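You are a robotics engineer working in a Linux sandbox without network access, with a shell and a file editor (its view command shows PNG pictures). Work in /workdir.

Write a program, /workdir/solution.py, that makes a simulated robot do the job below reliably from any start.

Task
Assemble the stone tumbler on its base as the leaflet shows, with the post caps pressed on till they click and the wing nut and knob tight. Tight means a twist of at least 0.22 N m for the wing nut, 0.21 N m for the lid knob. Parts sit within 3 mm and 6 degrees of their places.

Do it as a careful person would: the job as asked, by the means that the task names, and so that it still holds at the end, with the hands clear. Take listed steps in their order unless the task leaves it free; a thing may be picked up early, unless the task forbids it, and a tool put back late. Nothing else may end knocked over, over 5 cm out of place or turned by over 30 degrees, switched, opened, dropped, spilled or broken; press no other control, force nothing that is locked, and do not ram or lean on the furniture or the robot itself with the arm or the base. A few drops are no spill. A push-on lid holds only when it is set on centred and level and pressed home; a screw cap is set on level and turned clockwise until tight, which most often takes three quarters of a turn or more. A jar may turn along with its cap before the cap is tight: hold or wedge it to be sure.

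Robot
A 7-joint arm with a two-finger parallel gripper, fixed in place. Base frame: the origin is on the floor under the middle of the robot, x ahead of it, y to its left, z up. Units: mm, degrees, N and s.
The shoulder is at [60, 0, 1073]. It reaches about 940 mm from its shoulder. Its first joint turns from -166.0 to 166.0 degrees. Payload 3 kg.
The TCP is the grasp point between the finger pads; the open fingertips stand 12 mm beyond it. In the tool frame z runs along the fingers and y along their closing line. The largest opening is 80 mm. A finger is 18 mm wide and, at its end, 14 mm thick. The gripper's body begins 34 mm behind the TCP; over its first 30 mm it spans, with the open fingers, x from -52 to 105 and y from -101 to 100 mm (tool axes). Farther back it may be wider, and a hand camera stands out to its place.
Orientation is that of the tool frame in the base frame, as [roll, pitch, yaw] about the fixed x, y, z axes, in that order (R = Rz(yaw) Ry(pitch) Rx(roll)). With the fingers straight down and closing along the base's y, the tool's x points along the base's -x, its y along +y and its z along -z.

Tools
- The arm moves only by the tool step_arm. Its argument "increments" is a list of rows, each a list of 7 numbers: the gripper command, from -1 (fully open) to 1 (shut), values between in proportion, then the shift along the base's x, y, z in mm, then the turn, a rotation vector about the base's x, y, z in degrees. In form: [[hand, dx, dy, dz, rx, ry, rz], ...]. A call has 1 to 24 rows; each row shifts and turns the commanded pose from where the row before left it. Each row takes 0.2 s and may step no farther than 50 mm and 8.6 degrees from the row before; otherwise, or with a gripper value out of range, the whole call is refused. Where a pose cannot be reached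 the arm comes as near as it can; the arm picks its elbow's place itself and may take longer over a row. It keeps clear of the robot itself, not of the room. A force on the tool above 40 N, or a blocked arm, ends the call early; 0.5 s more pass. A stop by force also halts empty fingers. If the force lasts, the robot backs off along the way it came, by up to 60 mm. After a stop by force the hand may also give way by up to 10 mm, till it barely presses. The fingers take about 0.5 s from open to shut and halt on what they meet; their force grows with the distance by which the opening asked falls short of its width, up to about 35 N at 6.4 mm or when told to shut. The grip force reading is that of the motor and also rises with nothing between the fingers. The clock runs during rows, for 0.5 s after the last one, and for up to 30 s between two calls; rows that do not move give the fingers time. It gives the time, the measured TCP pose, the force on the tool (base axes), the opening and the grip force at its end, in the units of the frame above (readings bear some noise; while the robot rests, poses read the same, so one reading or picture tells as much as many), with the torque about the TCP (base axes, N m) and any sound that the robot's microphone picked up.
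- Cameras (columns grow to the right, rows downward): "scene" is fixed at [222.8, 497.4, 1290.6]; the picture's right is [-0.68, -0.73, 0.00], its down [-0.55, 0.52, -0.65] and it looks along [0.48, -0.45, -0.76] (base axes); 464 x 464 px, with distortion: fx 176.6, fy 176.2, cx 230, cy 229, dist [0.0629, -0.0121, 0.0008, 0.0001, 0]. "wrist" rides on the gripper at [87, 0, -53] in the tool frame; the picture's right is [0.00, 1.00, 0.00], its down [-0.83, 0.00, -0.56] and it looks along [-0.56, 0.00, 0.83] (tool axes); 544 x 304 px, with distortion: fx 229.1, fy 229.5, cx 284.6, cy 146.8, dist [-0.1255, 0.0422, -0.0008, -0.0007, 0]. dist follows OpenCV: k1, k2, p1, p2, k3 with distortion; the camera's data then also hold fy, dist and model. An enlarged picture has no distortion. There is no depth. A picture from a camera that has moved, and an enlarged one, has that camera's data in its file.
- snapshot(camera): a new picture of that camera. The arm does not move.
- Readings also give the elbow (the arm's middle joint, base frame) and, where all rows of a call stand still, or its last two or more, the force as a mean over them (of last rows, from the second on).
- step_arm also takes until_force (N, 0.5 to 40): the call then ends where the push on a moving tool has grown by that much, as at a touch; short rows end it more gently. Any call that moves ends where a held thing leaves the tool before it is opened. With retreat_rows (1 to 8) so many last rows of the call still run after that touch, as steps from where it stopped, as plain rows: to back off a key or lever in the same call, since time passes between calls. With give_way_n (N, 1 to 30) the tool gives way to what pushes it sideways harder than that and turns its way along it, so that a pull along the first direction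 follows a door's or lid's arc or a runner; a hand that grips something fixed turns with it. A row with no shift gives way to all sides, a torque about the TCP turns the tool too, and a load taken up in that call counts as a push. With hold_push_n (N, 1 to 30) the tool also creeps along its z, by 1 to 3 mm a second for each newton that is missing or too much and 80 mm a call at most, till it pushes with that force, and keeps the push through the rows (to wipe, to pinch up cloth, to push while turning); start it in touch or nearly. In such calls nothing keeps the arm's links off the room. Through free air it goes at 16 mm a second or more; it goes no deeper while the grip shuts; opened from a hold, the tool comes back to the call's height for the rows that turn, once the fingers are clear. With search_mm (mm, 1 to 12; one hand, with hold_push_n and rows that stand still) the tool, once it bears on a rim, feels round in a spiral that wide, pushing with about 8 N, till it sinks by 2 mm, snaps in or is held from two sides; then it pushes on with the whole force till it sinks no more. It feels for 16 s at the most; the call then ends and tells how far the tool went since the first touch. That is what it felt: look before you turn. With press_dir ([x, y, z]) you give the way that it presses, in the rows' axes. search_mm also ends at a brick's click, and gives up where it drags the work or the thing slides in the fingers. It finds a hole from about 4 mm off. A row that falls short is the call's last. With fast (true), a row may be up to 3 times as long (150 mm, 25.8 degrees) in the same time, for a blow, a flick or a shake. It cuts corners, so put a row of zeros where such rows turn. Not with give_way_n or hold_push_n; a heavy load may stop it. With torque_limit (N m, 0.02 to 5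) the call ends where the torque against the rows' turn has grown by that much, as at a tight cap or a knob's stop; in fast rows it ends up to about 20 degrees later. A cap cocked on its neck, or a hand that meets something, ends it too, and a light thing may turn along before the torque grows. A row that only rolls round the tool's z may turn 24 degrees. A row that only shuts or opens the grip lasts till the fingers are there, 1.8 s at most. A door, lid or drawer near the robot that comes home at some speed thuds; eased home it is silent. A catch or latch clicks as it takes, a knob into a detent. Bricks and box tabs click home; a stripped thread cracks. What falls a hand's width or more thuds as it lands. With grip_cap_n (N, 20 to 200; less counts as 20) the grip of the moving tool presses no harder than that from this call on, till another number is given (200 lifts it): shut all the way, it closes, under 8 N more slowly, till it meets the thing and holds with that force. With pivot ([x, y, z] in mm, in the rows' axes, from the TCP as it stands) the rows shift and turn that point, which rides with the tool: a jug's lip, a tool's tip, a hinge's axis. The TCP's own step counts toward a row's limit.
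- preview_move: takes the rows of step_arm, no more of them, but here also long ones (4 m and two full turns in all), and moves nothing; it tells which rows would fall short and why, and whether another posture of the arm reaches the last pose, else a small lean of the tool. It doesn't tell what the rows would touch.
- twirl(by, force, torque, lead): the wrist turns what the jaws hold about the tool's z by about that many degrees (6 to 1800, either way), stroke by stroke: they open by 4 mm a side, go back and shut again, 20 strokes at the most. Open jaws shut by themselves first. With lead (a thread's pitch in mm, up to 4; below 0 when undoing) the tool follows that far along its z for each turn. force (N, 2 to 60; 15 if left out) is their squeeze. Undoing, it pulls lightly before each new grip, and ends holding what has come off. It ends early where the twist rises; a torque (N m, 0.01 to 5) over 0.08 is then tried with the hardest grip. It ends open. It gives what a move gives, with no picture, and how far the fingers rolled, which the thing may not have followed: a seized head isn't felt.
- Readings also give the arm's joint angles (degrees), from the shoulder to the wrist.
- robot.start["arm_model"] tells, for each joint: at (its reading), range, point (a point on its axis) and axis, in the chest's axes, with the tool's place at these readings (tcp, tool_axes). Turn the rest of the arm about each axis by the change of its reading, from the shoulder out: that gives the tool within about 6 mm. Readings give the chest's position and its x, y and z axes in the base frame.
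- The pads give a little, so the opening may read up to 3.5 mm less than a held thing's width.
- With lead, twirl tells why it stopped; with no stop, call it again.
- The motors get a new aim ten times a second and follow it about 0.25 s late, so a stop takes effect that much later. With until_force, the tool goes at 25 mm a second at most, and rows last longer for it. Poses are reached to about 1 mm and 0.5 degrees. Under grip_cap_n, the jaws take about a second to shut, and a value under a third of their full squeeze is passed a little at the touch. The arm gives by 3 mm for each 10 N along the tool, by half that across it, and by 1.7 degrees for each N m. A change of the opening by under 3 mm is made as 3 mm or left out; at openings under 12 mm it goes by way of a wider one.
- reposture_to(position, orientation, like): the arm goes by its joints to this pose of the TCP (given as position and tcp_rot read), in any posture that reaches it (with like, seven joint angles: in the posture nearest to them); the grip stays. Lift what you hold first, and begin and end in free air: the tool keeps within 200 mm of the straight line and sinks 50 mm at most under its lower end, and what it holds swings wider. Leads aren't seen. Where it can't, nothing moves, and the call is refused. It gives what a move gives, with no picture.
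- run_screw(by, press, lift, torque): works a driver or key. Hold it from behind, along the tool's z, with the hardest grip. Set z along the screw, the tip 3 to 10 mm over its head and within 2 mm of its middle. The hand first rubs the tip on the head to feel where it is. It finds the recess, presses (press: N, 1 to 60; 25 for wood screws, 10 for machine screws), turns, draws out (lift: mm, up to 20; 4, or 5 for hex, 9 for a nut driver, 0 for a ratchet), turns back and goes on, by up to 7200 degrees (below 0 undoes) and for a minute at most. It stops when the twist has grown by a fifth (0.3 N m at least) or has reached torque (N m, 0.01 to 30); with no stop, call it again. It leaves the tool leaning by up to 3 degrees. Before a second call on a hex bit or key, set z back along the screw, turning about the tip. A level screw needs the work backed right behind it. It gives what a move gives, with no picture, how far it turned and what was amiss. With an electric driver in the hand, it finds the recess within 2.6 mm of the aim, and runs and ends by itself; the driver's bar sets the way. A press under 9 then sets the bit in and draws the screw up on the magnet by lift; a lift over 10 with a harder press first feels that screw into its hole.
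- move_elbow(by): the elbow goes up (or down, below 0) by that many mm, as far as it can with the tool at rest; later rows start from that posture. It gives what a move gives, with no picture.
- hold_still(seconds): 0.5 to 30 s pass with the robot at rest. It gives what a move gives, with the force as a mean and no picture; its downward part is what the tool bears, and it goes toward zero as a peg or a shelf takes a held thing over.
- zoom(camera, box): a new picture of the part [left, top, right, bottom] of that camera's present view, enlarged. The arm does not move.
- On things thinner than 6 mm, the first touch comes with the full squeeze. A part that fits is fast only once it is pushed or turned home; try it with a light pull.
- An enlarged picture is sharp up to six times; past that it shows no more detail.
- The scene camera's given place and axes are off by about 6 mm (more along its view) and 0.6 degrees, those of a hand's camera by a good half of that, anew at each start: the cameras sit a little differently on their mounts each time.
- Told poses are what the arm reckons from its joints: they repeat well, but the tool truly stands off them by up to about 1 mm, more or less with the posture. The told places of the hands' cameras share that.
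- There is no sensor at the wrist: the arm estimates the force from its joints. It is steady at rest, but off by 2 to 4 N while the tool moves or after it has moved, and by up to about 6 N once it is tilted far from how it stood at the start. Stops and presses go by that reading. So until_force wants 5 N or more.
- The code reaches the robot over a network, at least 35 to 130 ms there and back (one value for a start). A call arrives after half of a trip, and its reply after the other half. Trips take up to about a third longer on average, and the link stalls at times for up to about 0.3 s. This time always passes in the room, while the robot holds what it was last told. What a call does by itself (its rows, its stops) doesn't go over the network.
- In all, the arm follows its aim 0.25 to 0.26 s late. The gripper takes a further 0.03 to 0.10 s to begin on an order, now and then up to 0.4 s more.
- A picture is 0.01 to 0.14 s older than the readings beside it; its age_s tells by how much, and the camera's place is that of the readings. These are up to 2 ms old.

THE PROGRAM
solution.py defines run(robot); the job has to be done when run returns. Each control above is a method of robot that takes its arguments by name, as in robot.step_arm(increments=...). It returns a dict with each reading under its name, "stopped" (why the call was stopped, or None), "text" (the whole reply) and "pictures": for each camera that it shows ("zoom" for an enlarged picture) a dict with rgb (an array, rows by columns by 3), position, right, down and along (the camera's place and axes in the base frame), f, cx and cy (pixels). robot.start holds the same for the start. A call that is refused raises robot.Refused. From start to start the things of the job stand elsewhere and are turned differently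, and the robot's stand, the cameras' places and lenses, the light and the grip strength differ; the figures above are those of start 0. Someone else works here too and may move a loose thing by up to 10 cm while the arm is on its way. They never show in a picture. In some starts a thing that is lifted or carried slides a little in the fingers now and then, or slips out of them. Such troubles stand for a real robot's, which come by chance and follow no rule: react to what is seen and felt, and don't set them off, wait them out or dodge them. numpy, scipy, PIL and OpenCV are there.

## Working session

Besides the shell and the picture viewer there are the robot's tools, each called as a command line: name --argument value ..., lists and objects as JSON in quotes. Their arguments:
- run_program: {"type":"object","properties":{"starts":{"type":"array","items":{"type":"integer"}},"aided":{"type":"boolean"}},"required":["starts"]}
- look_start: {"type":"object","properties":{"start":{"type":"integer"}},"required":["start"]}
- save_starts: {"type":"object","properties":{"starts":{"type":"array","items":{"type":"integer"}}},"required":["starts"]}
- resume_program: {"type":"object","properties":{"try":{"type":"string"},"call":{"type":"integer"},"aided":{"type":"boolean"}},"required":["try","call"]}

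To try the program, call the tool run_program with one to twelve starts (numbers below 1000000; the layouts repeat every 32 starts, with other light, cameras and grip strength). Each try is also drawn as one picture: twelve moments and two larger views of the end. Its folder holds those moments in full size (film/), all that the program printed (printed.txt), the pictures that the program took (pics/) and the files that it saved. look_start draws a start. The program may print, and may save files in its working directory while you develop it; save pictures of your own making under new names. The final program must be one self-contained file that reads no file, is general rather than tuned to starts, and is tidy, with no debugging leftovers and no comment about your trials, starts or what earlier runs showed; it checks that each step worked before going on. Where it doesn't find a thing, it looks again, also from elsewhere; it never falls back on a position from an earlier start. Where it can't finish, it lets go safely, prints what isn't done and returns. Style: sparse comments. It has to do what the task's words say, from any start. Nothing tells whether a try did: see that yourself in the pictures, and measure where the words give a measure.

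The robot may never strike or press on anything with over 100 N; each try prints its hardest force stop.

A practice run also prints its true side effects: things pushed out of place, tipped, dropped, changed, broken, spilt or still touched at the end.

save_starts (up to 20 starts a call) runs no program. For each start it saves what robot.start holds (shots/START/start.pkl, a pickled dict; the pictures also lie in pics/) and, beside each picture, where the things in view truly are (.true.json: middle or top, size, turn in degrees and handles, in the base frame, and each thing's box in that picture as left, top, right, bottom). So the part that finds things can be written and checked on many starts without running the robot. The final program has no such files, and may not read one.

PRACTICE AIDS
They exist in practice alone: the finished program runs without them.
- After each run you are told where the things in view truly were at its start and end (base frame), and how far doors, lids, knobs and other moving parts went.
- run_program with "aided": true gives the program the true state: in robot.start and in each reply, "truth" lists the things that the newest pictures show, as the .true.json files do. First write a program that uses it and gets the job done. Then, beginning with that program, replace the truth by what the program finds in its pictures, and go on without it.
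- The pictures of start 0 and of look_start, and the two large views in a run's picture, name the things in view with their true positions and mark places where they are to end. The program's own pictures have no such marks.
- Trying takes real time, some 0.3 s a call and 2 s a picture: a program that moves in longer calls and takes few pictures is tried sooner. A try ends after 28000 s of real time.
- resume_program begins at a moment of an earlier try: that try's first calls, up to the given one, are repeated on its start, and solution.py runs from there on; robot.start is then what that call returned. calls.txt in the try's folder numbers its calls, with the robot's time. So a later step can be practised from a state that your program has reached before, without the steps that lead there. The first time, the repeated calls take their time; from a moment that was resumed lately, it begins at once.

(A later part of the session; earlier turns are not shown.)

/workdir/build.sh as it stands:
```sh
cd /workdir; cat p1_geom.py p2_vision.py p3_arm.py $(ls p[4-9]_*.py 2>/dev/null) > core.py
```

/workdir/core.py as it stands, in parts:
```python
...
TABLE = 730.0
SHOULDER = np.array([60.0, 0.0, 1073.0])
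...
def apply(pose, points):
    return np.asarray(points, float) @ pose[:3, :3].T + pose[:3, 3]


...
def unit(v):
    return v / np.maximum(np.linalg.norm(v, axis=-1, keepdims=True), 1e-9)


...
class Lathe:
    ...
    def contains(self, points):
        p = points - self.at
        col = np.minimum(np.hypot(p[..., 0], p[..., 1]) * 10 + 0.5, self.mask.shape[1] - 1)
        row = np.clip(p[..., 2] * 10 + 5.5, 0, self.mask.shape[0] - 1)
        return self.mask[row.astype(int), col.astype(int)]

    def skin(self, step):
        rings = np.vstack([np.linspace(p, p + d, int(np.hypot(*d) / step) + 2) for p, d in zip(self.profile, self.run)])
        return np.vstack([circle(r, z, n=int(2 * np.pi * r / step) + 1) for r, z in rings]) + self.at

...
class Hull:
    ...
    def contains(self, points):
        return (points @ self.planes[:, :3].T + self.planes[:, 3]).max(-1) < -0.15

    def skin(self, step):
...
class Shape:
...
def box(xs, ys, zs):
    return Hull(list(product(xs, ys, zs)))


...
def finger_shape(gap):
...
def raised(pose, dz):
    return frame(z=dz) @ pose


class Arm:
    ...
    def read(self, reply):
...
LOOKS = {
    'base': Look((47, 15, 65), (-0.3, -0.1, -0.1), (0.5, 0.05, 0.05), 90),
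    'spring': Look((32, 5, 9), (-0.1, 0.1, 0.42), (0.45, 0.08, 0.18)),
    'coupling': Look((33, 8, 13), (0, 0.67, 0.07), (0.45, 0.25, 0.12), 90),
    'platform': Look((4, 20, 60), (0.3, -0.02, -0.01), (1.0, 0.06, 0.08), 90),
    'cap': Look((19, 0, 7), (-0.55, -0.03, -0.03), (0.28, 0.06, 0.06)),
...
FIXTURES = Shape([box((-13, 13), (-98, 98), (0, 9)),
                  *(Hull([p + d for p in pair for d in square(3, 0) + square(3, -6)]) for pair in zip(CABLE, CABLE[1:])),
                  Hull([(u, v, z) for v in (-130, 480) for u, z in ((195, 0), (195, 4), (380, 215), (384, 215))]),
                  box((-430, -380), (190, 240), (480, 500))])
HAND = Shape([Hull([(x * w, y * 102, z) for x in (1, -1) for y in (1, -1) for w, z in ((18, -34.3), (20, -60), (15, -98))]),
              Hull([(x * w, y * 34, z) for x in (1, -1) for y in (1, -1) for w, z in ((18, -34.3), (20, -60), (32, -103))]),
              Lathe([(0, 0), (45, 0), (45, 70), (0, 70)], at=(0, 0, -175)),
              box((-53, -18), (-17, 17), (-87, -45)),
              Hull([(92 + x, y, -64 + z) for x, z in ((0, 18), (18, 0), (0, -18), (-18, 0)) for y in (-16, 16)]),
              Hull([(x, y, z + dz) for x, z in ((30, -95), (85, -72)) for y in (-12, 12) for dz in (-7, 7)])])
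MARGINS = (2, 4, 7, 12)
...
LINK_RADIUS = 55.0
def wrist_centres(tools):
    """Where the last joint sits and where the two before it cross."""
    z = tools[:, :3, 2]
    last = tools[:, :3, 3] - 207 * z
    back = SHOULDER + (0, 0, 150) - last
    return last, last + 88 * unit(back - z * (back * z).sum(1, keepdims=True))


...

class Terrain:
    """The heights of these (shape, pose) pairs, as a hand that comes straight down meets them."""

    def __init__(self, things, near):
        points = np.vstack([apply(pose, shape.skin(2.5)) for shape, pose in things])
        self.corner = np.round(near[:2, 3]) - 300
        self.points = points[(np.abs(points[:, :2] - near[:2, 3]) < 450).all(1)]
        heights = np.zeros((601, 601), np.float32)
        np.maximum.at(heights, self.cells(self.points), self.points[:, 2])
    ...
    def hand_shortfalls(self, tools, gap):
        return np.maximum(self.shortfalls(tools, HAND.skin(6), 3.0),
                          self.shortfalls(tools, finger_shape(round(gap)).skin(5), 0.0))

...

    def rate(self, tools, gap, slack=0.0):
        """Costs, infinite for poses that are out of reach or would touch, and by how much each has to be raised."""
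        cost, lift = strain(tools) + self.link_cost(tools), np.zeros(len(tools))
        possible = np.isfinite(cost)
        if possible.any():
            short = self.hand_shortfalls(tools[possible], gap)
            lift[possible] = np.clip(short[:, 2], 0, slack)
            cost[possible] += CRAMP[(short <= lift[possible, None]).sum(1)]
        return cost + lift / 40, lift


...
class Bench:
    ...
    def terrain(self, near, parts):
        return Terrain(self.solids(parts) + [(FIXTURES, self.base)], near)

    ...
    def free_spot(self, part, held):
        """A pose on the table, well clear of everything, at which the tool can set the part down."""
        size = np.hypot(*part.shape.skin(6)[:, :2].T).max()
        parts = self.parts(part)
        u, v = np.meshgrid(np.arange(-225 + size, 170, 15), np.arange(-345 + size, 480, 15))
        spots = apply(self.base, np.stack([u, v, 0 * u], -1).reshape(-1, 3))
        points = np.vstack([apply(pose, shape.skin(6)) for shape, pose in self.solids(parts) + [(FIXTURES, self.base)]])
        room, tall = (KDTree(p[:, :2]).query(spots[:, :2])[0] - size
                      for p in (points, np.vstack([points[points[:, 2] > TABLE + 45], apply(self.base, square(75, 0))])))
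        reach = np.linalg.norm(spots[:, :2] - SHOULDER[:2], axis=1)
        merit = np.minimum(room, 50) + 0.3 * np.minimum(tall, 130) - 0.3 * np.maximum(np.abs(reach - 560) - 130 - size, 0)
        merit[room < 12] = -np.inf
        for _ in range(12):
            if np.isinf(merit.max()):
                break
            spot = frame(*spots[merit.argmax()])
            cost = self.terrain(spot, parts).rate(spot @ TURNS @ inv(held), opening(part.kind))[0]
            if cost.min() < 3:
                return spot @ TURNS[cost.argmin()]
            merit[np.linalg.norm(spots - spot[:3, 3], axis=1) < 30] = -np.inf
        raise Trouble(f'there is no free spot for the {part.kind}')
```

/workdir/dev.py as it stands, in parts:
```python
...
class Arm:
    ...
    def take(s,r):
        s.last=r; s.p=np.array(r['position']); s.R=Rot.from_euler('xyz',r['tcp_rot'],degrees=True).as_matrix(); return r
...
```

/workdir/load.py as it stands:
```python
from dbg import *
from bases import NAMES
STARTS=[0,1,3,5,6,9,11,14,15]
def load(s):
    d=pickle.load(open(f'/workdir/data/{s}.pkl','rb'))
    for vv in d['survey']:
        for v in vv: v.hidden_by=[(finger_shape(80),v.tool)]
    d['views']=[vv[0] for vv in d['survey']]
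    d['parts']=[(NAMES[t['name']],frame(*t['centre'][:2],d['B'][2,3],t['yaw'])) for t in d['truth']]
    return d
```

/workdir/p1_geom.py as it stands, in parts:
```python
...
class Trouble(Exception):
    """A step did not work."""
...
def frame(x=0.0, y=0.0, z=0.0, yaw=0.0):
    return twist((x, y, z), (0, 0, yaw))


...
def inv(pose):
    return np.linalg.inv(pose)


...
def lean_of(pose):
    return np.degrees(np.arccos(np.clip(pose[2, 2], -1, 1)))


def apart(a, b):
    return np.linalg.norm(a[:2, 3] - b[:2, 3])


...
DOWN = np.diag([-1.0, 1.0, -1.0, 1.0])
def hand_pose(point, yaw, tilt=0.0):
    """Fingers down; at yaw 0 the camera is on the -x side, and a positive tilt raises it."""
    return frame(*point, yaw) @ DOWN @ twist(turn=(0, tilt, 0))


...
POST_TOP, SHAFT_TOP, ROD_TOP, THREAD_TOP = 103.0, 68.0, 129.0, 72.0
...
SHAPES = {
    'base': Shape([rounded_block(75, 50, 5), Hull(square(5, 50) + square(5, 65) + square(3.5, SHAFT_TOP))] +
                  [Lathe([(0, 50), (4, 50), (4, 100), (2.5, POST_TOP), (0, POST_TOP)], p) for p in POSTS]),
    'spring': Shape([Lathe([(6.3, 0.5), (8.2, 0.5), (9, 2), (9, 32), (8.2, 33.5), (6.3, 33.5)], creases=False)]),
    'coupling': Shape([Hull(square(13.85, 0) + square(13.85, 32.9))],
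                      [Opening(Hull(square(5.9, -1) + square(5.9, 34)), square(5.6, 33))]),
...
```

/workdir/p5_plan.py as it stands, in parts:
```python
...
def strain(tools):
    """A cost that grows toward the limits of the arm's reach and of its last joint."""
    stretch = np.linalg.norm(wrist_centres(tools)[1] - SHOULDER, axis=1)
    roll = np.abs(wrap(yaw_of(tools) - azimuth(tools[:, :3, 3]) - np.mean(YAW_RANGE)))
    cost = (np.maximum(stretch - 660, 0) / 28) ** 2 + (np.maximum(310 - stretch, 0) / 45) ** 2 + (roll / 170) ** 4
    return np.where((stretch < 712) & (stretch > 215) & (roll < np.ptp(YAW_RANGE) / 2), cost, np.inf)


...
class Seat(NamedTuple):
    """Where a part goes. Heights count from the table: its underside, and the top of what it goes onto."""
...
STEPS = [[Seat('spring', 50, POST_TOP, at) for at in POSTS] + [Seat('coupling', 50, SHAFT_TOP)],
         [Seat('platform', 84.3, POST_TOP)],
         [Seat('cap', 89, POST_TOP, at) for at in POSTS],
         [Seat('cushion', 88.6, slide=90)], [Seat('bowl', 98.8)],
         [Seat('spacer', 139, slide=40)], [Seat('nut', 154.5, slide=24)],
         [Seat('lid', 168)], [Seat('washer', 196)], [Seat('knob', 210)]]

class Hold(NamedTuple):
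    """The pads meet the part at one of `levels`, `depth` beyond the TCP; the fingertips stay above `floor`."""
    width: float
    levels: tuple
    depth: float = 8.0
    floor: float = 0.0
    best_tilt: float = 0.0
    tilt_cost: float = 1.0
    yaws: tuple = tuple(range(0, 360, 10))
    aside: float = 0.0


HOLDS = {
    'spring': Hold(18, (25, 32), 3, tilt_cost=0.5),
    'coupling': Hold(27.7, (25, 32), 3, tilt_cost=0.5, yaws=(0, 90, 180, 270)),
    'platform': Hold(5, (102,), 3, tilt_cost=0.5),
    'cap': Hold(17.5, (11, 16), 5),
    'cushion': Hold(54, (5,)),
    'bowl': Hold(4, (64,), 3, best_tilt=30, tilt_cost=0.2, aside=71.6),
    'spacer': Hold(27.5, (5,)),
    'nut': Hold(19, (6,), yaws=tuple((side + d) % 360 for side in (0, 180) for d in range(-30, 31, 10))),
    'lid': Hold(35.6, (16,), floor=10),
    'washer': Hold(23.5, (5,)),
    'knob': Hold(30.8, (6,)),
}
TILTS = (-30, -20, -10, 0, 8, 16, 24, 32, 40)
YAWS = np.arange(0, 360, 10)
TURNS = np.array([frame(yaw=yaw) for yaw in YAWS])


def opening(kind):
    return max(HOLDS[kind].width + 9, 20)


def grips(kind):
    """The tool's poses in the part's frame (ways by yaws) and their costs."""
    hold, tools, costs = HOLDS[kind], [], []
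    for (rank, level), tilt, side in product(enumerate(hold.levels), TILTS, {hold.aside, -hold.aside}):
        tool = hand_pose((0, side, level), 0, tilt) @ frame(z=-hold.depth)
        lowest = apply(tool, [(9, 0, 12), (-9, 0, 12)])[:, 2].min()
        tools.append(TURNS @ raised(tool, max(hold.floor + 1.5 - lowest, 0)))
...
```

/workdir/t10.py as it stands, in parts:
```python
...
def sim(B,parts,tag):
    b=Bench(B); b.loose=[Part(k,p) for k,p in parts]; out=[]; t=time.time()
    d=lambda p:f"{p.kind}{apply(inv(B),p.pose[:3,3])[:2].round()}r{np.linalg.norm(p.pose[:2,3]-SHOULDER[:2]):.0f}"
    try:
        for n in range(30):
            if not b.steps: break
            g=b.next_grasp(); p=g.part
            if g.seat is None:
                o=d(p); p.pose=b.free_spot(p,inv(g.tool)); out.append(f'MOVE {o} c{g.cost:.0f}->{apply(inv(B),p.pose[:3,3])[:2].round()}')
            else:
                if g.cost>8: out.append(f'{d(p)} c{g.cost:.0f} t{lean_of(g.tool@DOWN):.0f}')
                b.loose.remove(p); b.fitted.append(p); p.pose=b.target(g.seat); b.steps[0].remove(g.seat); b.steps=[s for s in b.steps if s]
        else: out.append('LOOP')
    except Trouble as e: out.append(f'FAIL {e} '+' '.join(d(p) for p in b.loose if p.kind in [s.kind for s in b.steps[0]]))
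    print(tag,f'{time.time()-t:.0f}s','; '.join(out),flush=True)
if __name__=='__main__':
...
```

View /workdir/v.png

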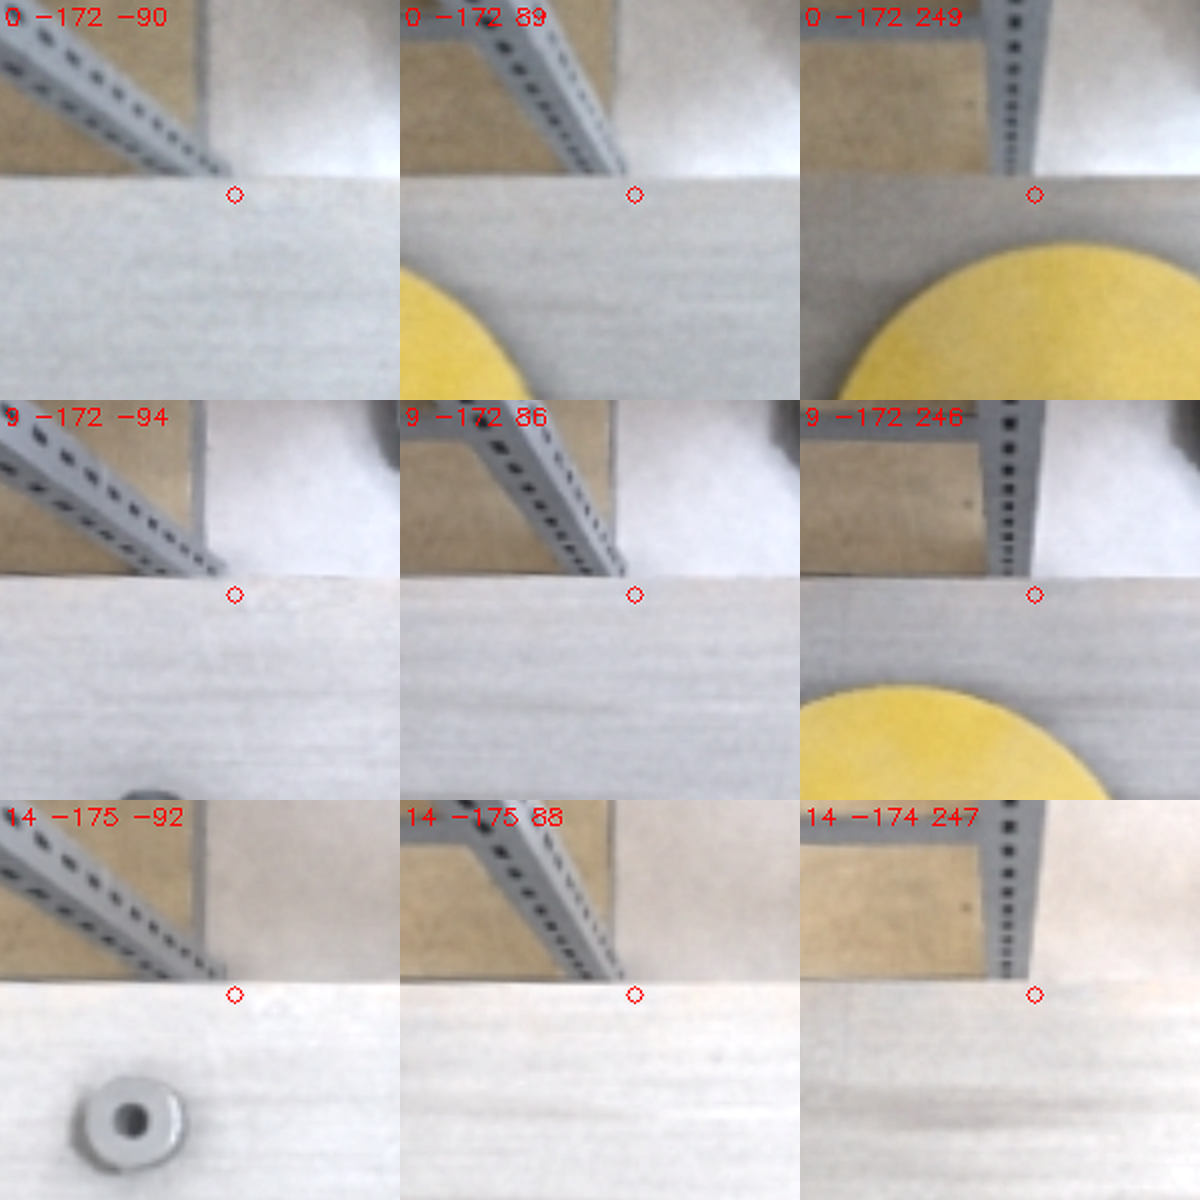

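```bash
cd /workdir; python3 - <<'E'
s=open('/workdir/p5_plan.py').read()
s=s.replace("""(380, 215), (384, 215))]),
                  box((-430, -380), (190, 240), (480, 500))])""","""(380, 215), (384, 215))])])
SHELF_POST = Shape([box((-450, -408), (220, 262), (100, 600))])""")
a=s.index("class Terrain:"); b=s.index("    def rate(self")
s=s[:a]+'''@cache
def hand_points(gap):
    """The underside of the hand; the body's points lie 3 mm outside it."""
    body, fingers = HAND.skin(6), finger_shape(gap).skin(5)
    body, fingers = (p[~shape.contains(p + (0, 0, 4))] for p, shape in ((body, HAND), (fingers, finger_shape(gap))))
    points = np.vstack([body + (0, 0, 3), fingers])
    return np.float32(points[np.unique(np.round(points / 2.5), axis=0, return_index=True)[1]].T)


class Terrain:
    """The heights of these (shape, pose) pairs, as a hand that comes straight down meets them."""

    def __init__(self, things, near):
        self.corner, self.size = np.r_[np.round(near[:2, 3]) - 250.5, 0], 500
        points = np.vstack([apply(pose, shape.skin(2.5)) for shape, pose in things])
        heights = np.full(self.size ** 2, TABLE - 2, np.float32)
        np.maximum.at(heights, self.cells(*(points - self.corner).T[:2]), np.float32(points[:, 2]))
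        self.maps = [cv2.dilate(heights.reshape(self.size, -1),
                                cv2.getStructuringElement(cv2.MORPH_ELLIPSE, (2 * m + 1,) * 2)).ravel() for m in MARGINS]
        self.tall = KDTree(points[points[:, 2] > TABLE + 45][::7], 32, balanced_tree=False)

    def cells(self, x, y):
        return x.clip(0, self.size - 1).astype(np.int32) * self.size + y.clip(0, self.size - 1).astype(np.int32)

    def shortfalls(self, tools, gap):
        """How far each pose would have to rise to keep each of the margins."""
        x, y, z = (np.float32(tools[:, i, :3]) @ hand_points(round(gap)) + np.float32(tools[:, i, 3:] - self.corner[i])
                   for i in range(3))
        cells = self.cells(x, y)
        return np.array([(heights.take(cells) - z).max(1) for heights in self.maps]).T

    def link_cost(self, tools):
        last, wrist = wrist_centres(tools)
        side, forearm = unit(np.cross(tools[:, :3, 2], wrist - last)), unit(SHOULDER + (0, 0, 100) - wrist)
        centres = np.array([(last + wrist) / 2, *(wrist + s * side + f * forearm for s in (-35, 35) for f in (0, 60)),
                            *(wrist + f * forearm for f in range(120, 400, 50))])
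        room = self.tall.query(centres, distance_upper_bound=LINK_RADIUS + 25)[0].min(0) - LINK_RADIUS
        return np.where(room > 0, (np.maximum(25 - room, 0) / 12) ** 2, np.inf)

'''+s[b:]
s=s.replace("self.hand_shortfalls(","self.shortfalls(").replace("[(FIXTURES, self.base)], near)","[(FIXTURES, self.base), (SHELF_POST, self.base)], near)")
s=s.replace("np.arange(-345 + size, 480, 15))","np.arange(-345 + size, 330 + size, 15))")
open('/workdir/p5_plan.py','w').write(s)
E
sh build.sh; python3 -c "
from core import *
print(hand_points(27).shape)"; export OMP_NUM_THREADS=1 OPENBLAS_NUM_THREADS=1; (timeout 560 python3 t10.py 0 18 > /tmp/a.txt &  timeout 560 python3 t10.py 18 36 > /tmp/b.txt; wait); cat /tmp/a.txt /tmp/b.txt
```

```text
(3, 3101)
0 25s MOVE spacer[177.  30.]r759 c3->[-121. -331.]
1 16s 
2 18s 
3 15s MOVE cushion[142. -19.]r712 c1->[-138. -318.]; MOVE spacer[171.  42.]r759 c1->[-121. -226.]; MOVE cap[-55. 117.]r592 c5->[-216.   99.]
4 22s MOVE nut[162.  21.]r826 c3->[-173. -323.]; MOVE bowl[ 28. 255.]r845 c0->[ 59. 254.]; MOVE bowl[ 59. 254.]r867 c0->[ 59. 254.]; MOVE bowl[ 59. 254.]r867 c0->[ 59. 254.]; MOVE bowl[ 59. 254.]r867 c0->[ 59. 254.]; MOVE bowl[ 59. 254.]r867 c0->[ 59. 254.]; MOVE bowl[ 59. 254.]r867 c0->[ 59. 254.]; MOVE bowl[ 59. 254.]r867 c0->[ 59. 254.]; MOVE bowl[ 59. 254.]r867 c0->[ 59. 254.]; MOVE bowl[ 59. 254.]r867 c0->[ 59. 254.]; MOVE bowl[ 59. 254.]r867 c0->[ 59. 254.]; MOVE bowl[ 59. 254.]r867 c0->[ 59. 254.]; MOVE bowl[ 59. 254.]r867 c0->[ 59. 254.]; MOVE bowl[ 59. 254.]r867 c0->[ 59. 254.]; MOVE bowl[ 59. 254.]r867 c0->[ 59. 254.]; MOVE bowl[ 59. 254.]r867 c0->[ 59. 254.]; MOVE bowl[ 59. 254.]r867 c0->[ 59. 254.]; MOVE bowl[ 59. 254.]r867 c0->[ 59. 254.]; MOVE bowl[ 59. 254.]r867 c0->[ 59. 254.]; MOVE bowl[ 59. 254.]r867 c0->[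 59. 254.]; MOVE bowl[ 59. 254.]r867 c0->[ 59. 254.]; MOVE bowl[ 59. 254.]r867 c0->[ 59. 254.]; MOVE bowl[ 59. 254.]r867 c0->[ 59. 254.]; MOVE bowl[ 59. 254.]r867 c0->[ 59. 254.]; MOVE bowl[ 59. 254.]r867 c0->[ 59. 254.]; LOOP
5 16s MOVE bowl[ 99. 296.]r872 c0->[-151.  389.]; coupling[ 56. 130.]r748 c10 t30; MOVE cushion[185.  16.]r825 c14->[-198. -318.]; MOVE nut[143. 132.]r827 c3->[ -98. -323.]
6 13s 
7 17s MOVE knob[152.   0.]r674 c0->[-210.   45.]
8 13s 
9 15s 
10 12s 
11 20s MOVE bowl[ 33. 232.]r815 c0->[ 44. 269.]; MOVE bowl[ 44. 269.]r849 c0->[ 44. 269.]; MOVE bowl[ 44. 269.]r849 c0->[ 44. 269.]; MOVE bowl[ 44. 269.]r849 c0->[ 44. 269.]; MOVE bowl[ 44. 269.]r849 c0->[ 44. 269.]; MOVE bowl[ 44. 269.]r849 c0->[ 44. 269.]; MOVE bowl[ 44. 269.]r849 c0->[ 44. 269.]; MOVE bowl[ 44. 269.]r849 c0->[ 44. 269.]; MOVE bowl[ 44. 269.]r849 c0->[ 44. 269.]; MOVE bowl[ 44. 269.]r849 c0->[ 44. 269.]; MOVE bowl[ 44. 269.]r849 c0->[ 44. 269.]; MOVE bowl[ 44. 269.]r849 c0->[ 44. 269.]; MOVE bowl[ 44. 269.]r849 c0->[ 44. 269.]; MOVE bowl[ 44. 269.]r849 c0->[ 44. 269.]; MOVE bowl[ 44. 269.]r849 c0->[ 44. 269.]; MOVE bowl[ 44. 269.]r849 c0->[ 44. 269.]; MOVE bowl[ 44. 269.]r849 c0->[ 44. 269.]; MOVE bowl[ 44. 269.]r849 c0->[ 44. 269.]; MOVE bowl[ 44. 269.]r849 c0->[ 44. 269.]; MOVE bowl[ 44. 269.]r849 c0->[ 44. 269.]; MOVE bowl[ 44. 269.]r849 c0->[ 44. 269.]; MOVE bowl[ 44. 269.]r849 c0->[ 44. 269.]; MOVE bowl[ 44. 269.]r849 c0->[ 44. 269.]; MOVE bowl[ 44. 269.]r849 c0->[ 44. 269.]; MOVE bowl[ 44. 269.]r849 c0->[ 44. 269.]; LOOP
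12 17s 
13 11s MOVE knob[ -50. -123.]r574 c0->[-120. -255.]
14 14s MOVE bowl[101. 204.]r823 c0->[ 74. 224.]; MOVE cushion[156.  69.]r814 c3->[-198.  117.]
15 11s FAIL there is no room to grip the knob knob[132. -34.]r806
16 12s MOVE cushion[179.  22.]r709 c2->[ 162. -318.]
17 12s MOVE knob[-123.   16.]r534 c0->[ -60. -330.]
18 21s 
19 17s MOVE spacer[165. -14.]r768 c1->[-136. -331.]; MOVE cap[152. 131.]r820 c3->[ -81. -276.]
20 16s MOVE cap[180. -18.]r800 c4->[-216.  -81.]
21 17s MOVE nut[154.  46.]r744 c0->[-203.  157.]
22 13s MOVE spacer[184. -44.]r821 c6->[ -91. -211.]; FAIL there is no room to grip the nut nut[-124.   32.]r585
23 15s MOVE knob[174. -84.]r791 c2->[-119. -330.]; FAIL there is no room to grip the cap cap[113. -37.]r741
24 14s MOVE knob[151. -17.]r829 c4->[-210. -329.]; FAIL there is no room to grip the cap cap[ 83. 101.]r813
25 13s 
26 14s MOVE knob[152.  54.]r810 c4->[-209. -330.]
27 18s MOVE cap[174.  46.]r761 c3->[-126. -336.]
28 16s MOVE nut[159. -53.]r750 c1->[-143. -323.]; MOVE knob[130. 124.]r797 c1->[-210.  330.]; MOVE cap[154.  70.]r792 c1->[ -66. -336.]
29 12s 
30 15s MOVE spacer[161.  91.]r769 c0->[-136. -331.]; MOVE cap[118. -42.]r682 c9->[-216.   54.]
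31 11s FAIL there is no room to grip the knob knob[126.  27.]r796
32 10s MOVE knob[-109.   -4.]r541 c0->[-209.  136.]; FAIL there is no room to grip the cap cap[114. -36.]r743
33 10s MOVE cap[  1. 143.]r763 c5->[ -66. -336.]; FAIL there is no room to grip the knob knob[ 66. 115.]r805
34 16s MOVE knob[136.  56.]r690 c0->[-210.  300.]
35 14s MOVE cap[172.  24.]r825 c3->[-216. -336.]
```

```bash
cd /workdir; python3 - <<'E'
s=open('/workdir/p5_plan.py').read()
a=s.index("class Hold(NamedTuple):")
s=s[:a]+'''class Hold(NamedTuple):
    """The pads meet the part at `level`, `depth` beyond the TCP; the fingertips stay above `floor`."""
    width: float
    level: float
    depth: float = 8.0
    cost: float = 0.0
    yaws: tuple = tuple(range(0, 360, 10))
    floor: float = 0.0
    aside: float = 0.0
    best_tilt: float = 0.0
    tilt_cost: float = 1.0

    @property
    def opening(self):
        return max(self.width + 9, 20)

    @cache
    def ways(self):
        """The tool's poses in the part's frame (tilts by yaws) and the tilts' costs."""
        tools, costs = [], []
        for tilt, side in product(TILTS, {self.aside, -self.aside}):
            tool = hand_pose((0, side, self.level), 0, tilt) @ frame(z=-self.depth)
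            lowest = apply(tool, [(9, 0, 12), (-9, 0, 12)])[:, 2].min()
            tools.append(TURNS @ raised(tool, max(self.floor + 1.5 - lowest, 0)))
            costs.append(self.cost + self.tilt_cost * ((tilt - self.best_tilt) / 16) ** 2)
        return np.array(tools), np.array(costs)


TILTS = (-30, -20, -12, -6, 0, 6, 12, 18, 25, 32, 40)
YAWS = np.arange(0, 360, 10)
TURNS = np.array([frame(yaw=yaw) for yaw in YAWS])
FLATS = (0, 90, 180, 270)
BESIDE_WINGS = tuple((side + d) % 360 for side in (0, 180) for d in range(-30, 31, 10))
HOLDS = {
    'spring': [Hold(18, 25, 3, tilt_cost=0.5), Hold(18, 32, 3, 1.5, tilt_cost=0.5)],
    'coupling': [Hold(27.7, 25, 3, 0, FLATS, tilt_cost=0.5), Hold(27.7, 31, 5, 1.5, FLATS, tilt_cost=0.5)],
    'platform': [Hold(5, 102, 3, tilt_cost=0.5)],
    'cap': [Hold(17.5, 11, 5), Hold(17.5, 16, 5, 1.5), Hold(17.5, 17, 8, 5)],
    'cushion': [Hold(54, 5), Hold(54, 9, cost=4)],
    'bowl': [Hold(4, 64, 3, aside=71.6, best_tilt=30, tilt_cost=0.2)],
    'spacer': [Hold(27.5, 5), Hold(27.5, 9, cost=4)],
    'nut': [Hold(19, 6, yaws=BESIDE_WINGS), Hold(19, 11, 8, 4, BESIDE_WINGS), Hold(43, 10, 5, 6, (90, 270))],
    'lid': [Hold(35.6, 16, floor=10), Hold(35.6, 24, cost=3)],
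    'washer': [Hold(23.5, 5), Hold(23.5, 9, cost=4)],
    'knob': [Hold(30.8, 6), Hold(30.8, 12, cost=4)],
}
AWKWARD = 7.0


def fitting_turns(seat):
    """Indices of the yaws at which the part goes onto its seat."""
    return np.flatnonzero(YAWS % (90 if seat.guide and LOOKS[seat.kind].period == 90 else 10) == 0)


class Part:
    def __init__(self, kind, pose):
        self.kind, self.pose, self.shape = kind, pose, SHAPES[kind]
        self.size = np.hypot(*self.shape.skin(6)[:, :2].T).max()
        self.barred, self.moves = [], 0


class Grasp(NamedTuple):
    cost: float
    part: Part = None
    hold: Hold = None
    tool: np.ndarray = None
    seat: Seat = None


def cheapest(grasps):
    return min(grasps, key=lambda grasp: grasp.cost, default=Grasp(np.inf))


class Bench:
    """What stands where, and what the hand can do there."""

    def __init__(self, base):
        self.base = self.rod = base
        self.loose, self.fitted = [], []
        self.steps = [list(step) for step in STEPS]

    def target(self, seat):
        return (self.base if seat.guide <= POST_TOP else self.rod) @ frame(*seat.at, seat.z)

    def parts(self, *without):
        return [part for part in self.fitted + self.loose if part not in without]

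    def solids(self, parts):
        return [(SHAPES['base'], self.base)] + [(part.shape, part.pose) for part in parts]

    def terrain(self, near, parts):
        return Terrain(self.solids(parts) + [(FIXTURES, self.base), (SHELF_POST, self.base)], near)

    def ceiling(self, *without):
        return max(apply(pose, shape.skin(6))[:, 2].max() for shape, pose in self.solids(self.parts(*without)))

    def rate_seat(self, seat, tools, gap, parts):
        """Costs and lifts for letting go at the seat, with the tool at these poses in the seat's frame."""
        tools = self.target(seat) @ tools
        cost, lift = self.terrain(self.target(seat), parts).rate(tools, gap, seat.slide)
        return cost + strain(raised(tools, seat.guide - seat.z + 20)), lift

    def grasp(self, part, parts, seats=()):
        """The cheapest way to take the part from among `parts`, such that it can go to one of the seats."""
        best, terrain = Grasp(np.inf, part), self.terrain(part.pose, parts)
        for hold in HOLDS[part.kind]:
            tools, own = hold.ways()
            allowed, useful = np.isin(YAWS, hold.yaws), own < best.cost
            if not useful.any():
                continue
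            tools, cost = tools[useful], np.full((useful.sum(), len(YAWS)), np.inf)
            takes = (part.pose @ tools[:, allowed]).reshape(-1, 4, 4)
            taking = terrain.rate(takes, hold.opening)[0]
            for tool in part.barred:
                taking += 6 * (np.abs(takes[:, :3, :3] - tool[:3, :3]).max((1, 2)) < 0.4)
            cost[:, allowed] = own[useful, None] + taking.reshape(len(tools), -1)
            for seat in seats or [None]:
                useful = cost.min(1) < best.cost
                if seat and seat.guide and seat.kind == 'knob':
                    useful &= tools[:, 0, 2, 2] < -0.999
                if not useful.any():
                    break
                total = cost[useful]
                if seat:
                    placing = self.rate_seat(seat, tools[useful].reshape(-1, 4, 4), hold.opening, parts)[0]
                    total = total + np.min([np.roll(placing.reshape(total.shape), k, 1) for k in fitting_turns(seat)], 0)
                tool = tools[useful].reshape(-1, 4, 4)[total.argmin()]
                best = cheapest([best, Grasp(total.min(), part, hold, tool, seat)])
        return best

    def foreseen(self, part):
        """The cost of fitting this part as the last of its step."""
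        seats = [seat for step in self.steps for seat in step]
        step = next(step for step in self.steps if part.kind in [seat.kind for seat in step])
        own = next(seat for seat in step if seat.kind == part.kind)
        done = [seat for seat in seats[:seats.index(step[-1]) + 1] if seat != own]
        waiting = [p for p in self.loose if p is not part and p.kind not in [seat.kind for seat in done]]
        return self.grasp(part, self.fitted + [Part(s.kind, self.target(s)) for s in done] + waiting, [own]).cost

    def next_grasp(self):
        """What to take next: a part for its seat, or one that has to go to a free spot on the table first."""
        step = self.steps[0]
        due = [part for part in self.loose if part.kind in [seat.kind for seat in step]]
        if not due:
            raise Trouble(f'the {step[0].kind} is nowhere to be seen')
        if step[0].kind in ('platform', 'bowl'):
            for part in self.loose:
                if part not in due and apart(part.pose, self.base) < 260 and (later := self.foreseen(part)) > AWKWARD:
                    clearing = self.clearing(part)
                    if clearing.cost < later - 2:
                        return clearing
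        options = []
        for part in due:
            now = self.grasp(part, self.parts(part), [seat for seat in step if seat.kind == part.kind])
            later = self.foreseen(part) if len(due) > 1 and now.cost > 1 else now.cost
            if min(now.cost, later) > 2 * AWKWARD and (clearing := self.clearing(part)).cost < min(now.cost, later) - 4:
                return clearing
            options.append((now.cost - 0.9 * min(later, 30), now))
        best = min(options, key=lambda option: option[0])[1]
        best = best if np.isfinite(best.cost) else self.clearing(best.part)
        if np.isinf(best.cost):
            raise Trouble(f'there is no room to grip the {step[0].kind}')
        return best

    def clearing(self, part):
        """A grasp that moves the part itself or the neighbour that is in its way."""
        options = [self.removal(part)]
        for other in self.loose:
            if options[0].cost > AWKWARD and other is not part and apart(other.pose, part.pose) < 130 + other.size:
                if self.grasp(part, self.parts(part, other)).cost < options[0].cost - 4:
                    options.append(self.removal(other, part))
        return cheapest(options)

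    def removal(self, part, blocked=None):
        """A grasp that takes the part to a free spot; the cost includes that of then taking `blocked`."""
        if part.moves >= 3 or np.isinf(self.grasp(part, self.parts(part)).cost):
            return Grasp(np.inf)
        options = []
        for seat in self.free_spots(part, blocked):
            grasp = self.grasp(part, self.parts(part), [seat])
            if blocked and np.isfinite(grasp.cost):
                freed = self.grasp(blocked, self.parts(part, blocked) + [Part(part.kind, self.target(seat))])
                grasp = grasp._replace(cost=grasp.cost + freed.cost + 2)
            options.append(grasp)
            if sum(np.isfinite(option.cost) for option in options) > 2 or grasp.cost < 4:
                break
        return cheapest(options)

    def free_spots(self, part, blocked=None):
        """Places on the table that are well clear of everything, the best first."""
        u, v = np.meshgrid(np.arange(-220 + part.size, 170, 10), np.arange(-335 + part.size, 330 + part.size, 10))
        spots = np.stack([u.ravel(), v.ravel()], 1)
        things = self.solids(self.parts(part)) + [(FIXTURES, self.base)]
        points = np.vstack([apply(inv(self.base) @ pose, shape.skin(6)) for shape, pose in things])
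        room, tall = (KDTree(p[:, :2]).query(spots)[0] - part.size for p in (points, points[points[:, 2] > 45]))
        reach = np.linalg.norm(spots - apply(inv(self.base), SHOULDER)[:2], axis=1)
        merit = np.minimum(room, 45) + 0.3 * np.minimum(tall, 120) - 0.3 * np.maximum(np.abs(reach - 560) - 130, 0)
        if blocked:
            merit += 0.5 * np.minimum(np.linalg.norm(spots - (inv(self.base) @ blocked.pose)[:2, 3], axis=1) - part.size, 120)
        merit[room < 10] = -np.inf
        for _ in range(10):
            if np.isfinite(merit.max()):
                spot = spots[merit.argmax()]
                merit[np.linalg.norm(spots - spot, axis=1) < 35] = -np.inf
                yield Seat(part.kind, 0, 0, tuple(spot))

    def note(self, part, seat, pose):
        """The part now stands at this seat."""
        part.pose, part.barred = pose, []
        part.moves += 1
        if seat.guide:
            self.loose.remove(part)
            self.fitted.append(part)
            self.steps[0].remove(seat)
            self.steps = [step for step in self.steps if step]
'''
open('/workdir/p5_plan.py','w').write(s)
s=open('/workdir/t10.py').read()
a=s.index("            if g.seat is None:"); b=s.index("        else: out.append('LOOP')")
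s=s[:a]+'''            if not g.seat.guide: out.append(f'MOVE {d(p)} c{g.cost:.0f}->{np.round(g.seat.at)}')
            elif g.cost>8: out.append(f'{d(p)} c{g.cost:.0f} t{lean_of(g.tool@DOWN):.0f}')
            b.note(p,g.seat,b.target(g.seat))
'''+s[b:]
s=s.replace("    print(tag,f'{time","    if len(sys.argv)<2 or any(w in ' '.join(out) for w in('FAIL','LOOP','bowl','platform','lid')): print(tag,f'{time")
open('/workdir/t10.py','w').write(s)
E
sh build.sh; export OMP_NUM_THREADS=1 OPENBLAS_NUM_THREADS=1; (timeout 560 python3 t10.py 0 36 > /tmp/a.txt &  timeout 560 python3 t10.py 36 72 > /tmp/b.txt; wait); cat /tmp/a.txt /tmp/b.txt
```

```text
11 8s MOVE bowl[ 33. 232.]r815 c4->[-136. -211.]; MOVE nut[106. 129.]r807 c2->[-198.   -3.]; MOVE spacer[122. -23.]r746 c13->[ 144. -321.]
15 6s FAIL there is no room to grip the knob knob[132. -34.]r806
23 6s MOVE nut[-113.   -0.]r539 c6->[-168. -193.]; MOVE knob[174. -84.]r791 c2->[-124. -320.]; FAIL there is no room to grip the cap cap[113. -37.]r741
24 6s MOVE knob[151. -17.]r829 c4->[-124. -320.]; FAIL there is no room to grip the cap cap[ 83. 101.]r813
31 12s MOVE bowl[109. 144.]r839 c5->[ 64. 239.]; MOVE knob[126.  27.]r796 c2->[-154. -320.]; MOVE cap[-12. 128.]r733 c6->[-211.   74.]
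33 10s MOVE bowl[ 63. 247.]r873 c12->[ 34. 289.]; MOVE knob[ 66. 115.]r805 c9->[ -74. -320.]
38 10s MOVE bowl[ 68. 181.]r808 c5->[-26. 199.]; MOVE spacer[151. 100.]r829 c3->[ -86. -211.]; MOVE washer[172. -52.]r780 c1->[-208.  -23.]
40 6s MOVE bowl[ 26. 272.]r856 c5->[ 24. 309.]; MOVE cushion[ 67. 138.]r801 c3->[-193.  162.]
44 11s MOVE knob[178.   9.]r828 c4->[-124. -320.]; MOVE bowl[ 32. 183.]r738 c4->[ 54. 279.]; MOVE cap[147. 104.]r818 c2->[ -71. -266.]
51 8s MOVE bowl[112. 193.]r884 c5->[ 54. 289.]; MOVE knob[ -6. 143.]r757 c1->[-134. -260.]
59 10s MOVE bowl[ 78. 299.]r857 c4->[-56. 399.]; MOVE knob[ 97. 195.]r815 c2->[-104. -270.]
66 10s MOVE cushion[149.  90.]r757 c1->[-193.  152.]; MOVE knob[118.   8.]r698 c0->[-104. -210.]; MOVE bowl[111. 272.]r818 c3->[ 44. 399.]
69 11s MOVE bowl[ 77. 238.]r879 c4->[ -86. -191.]
```

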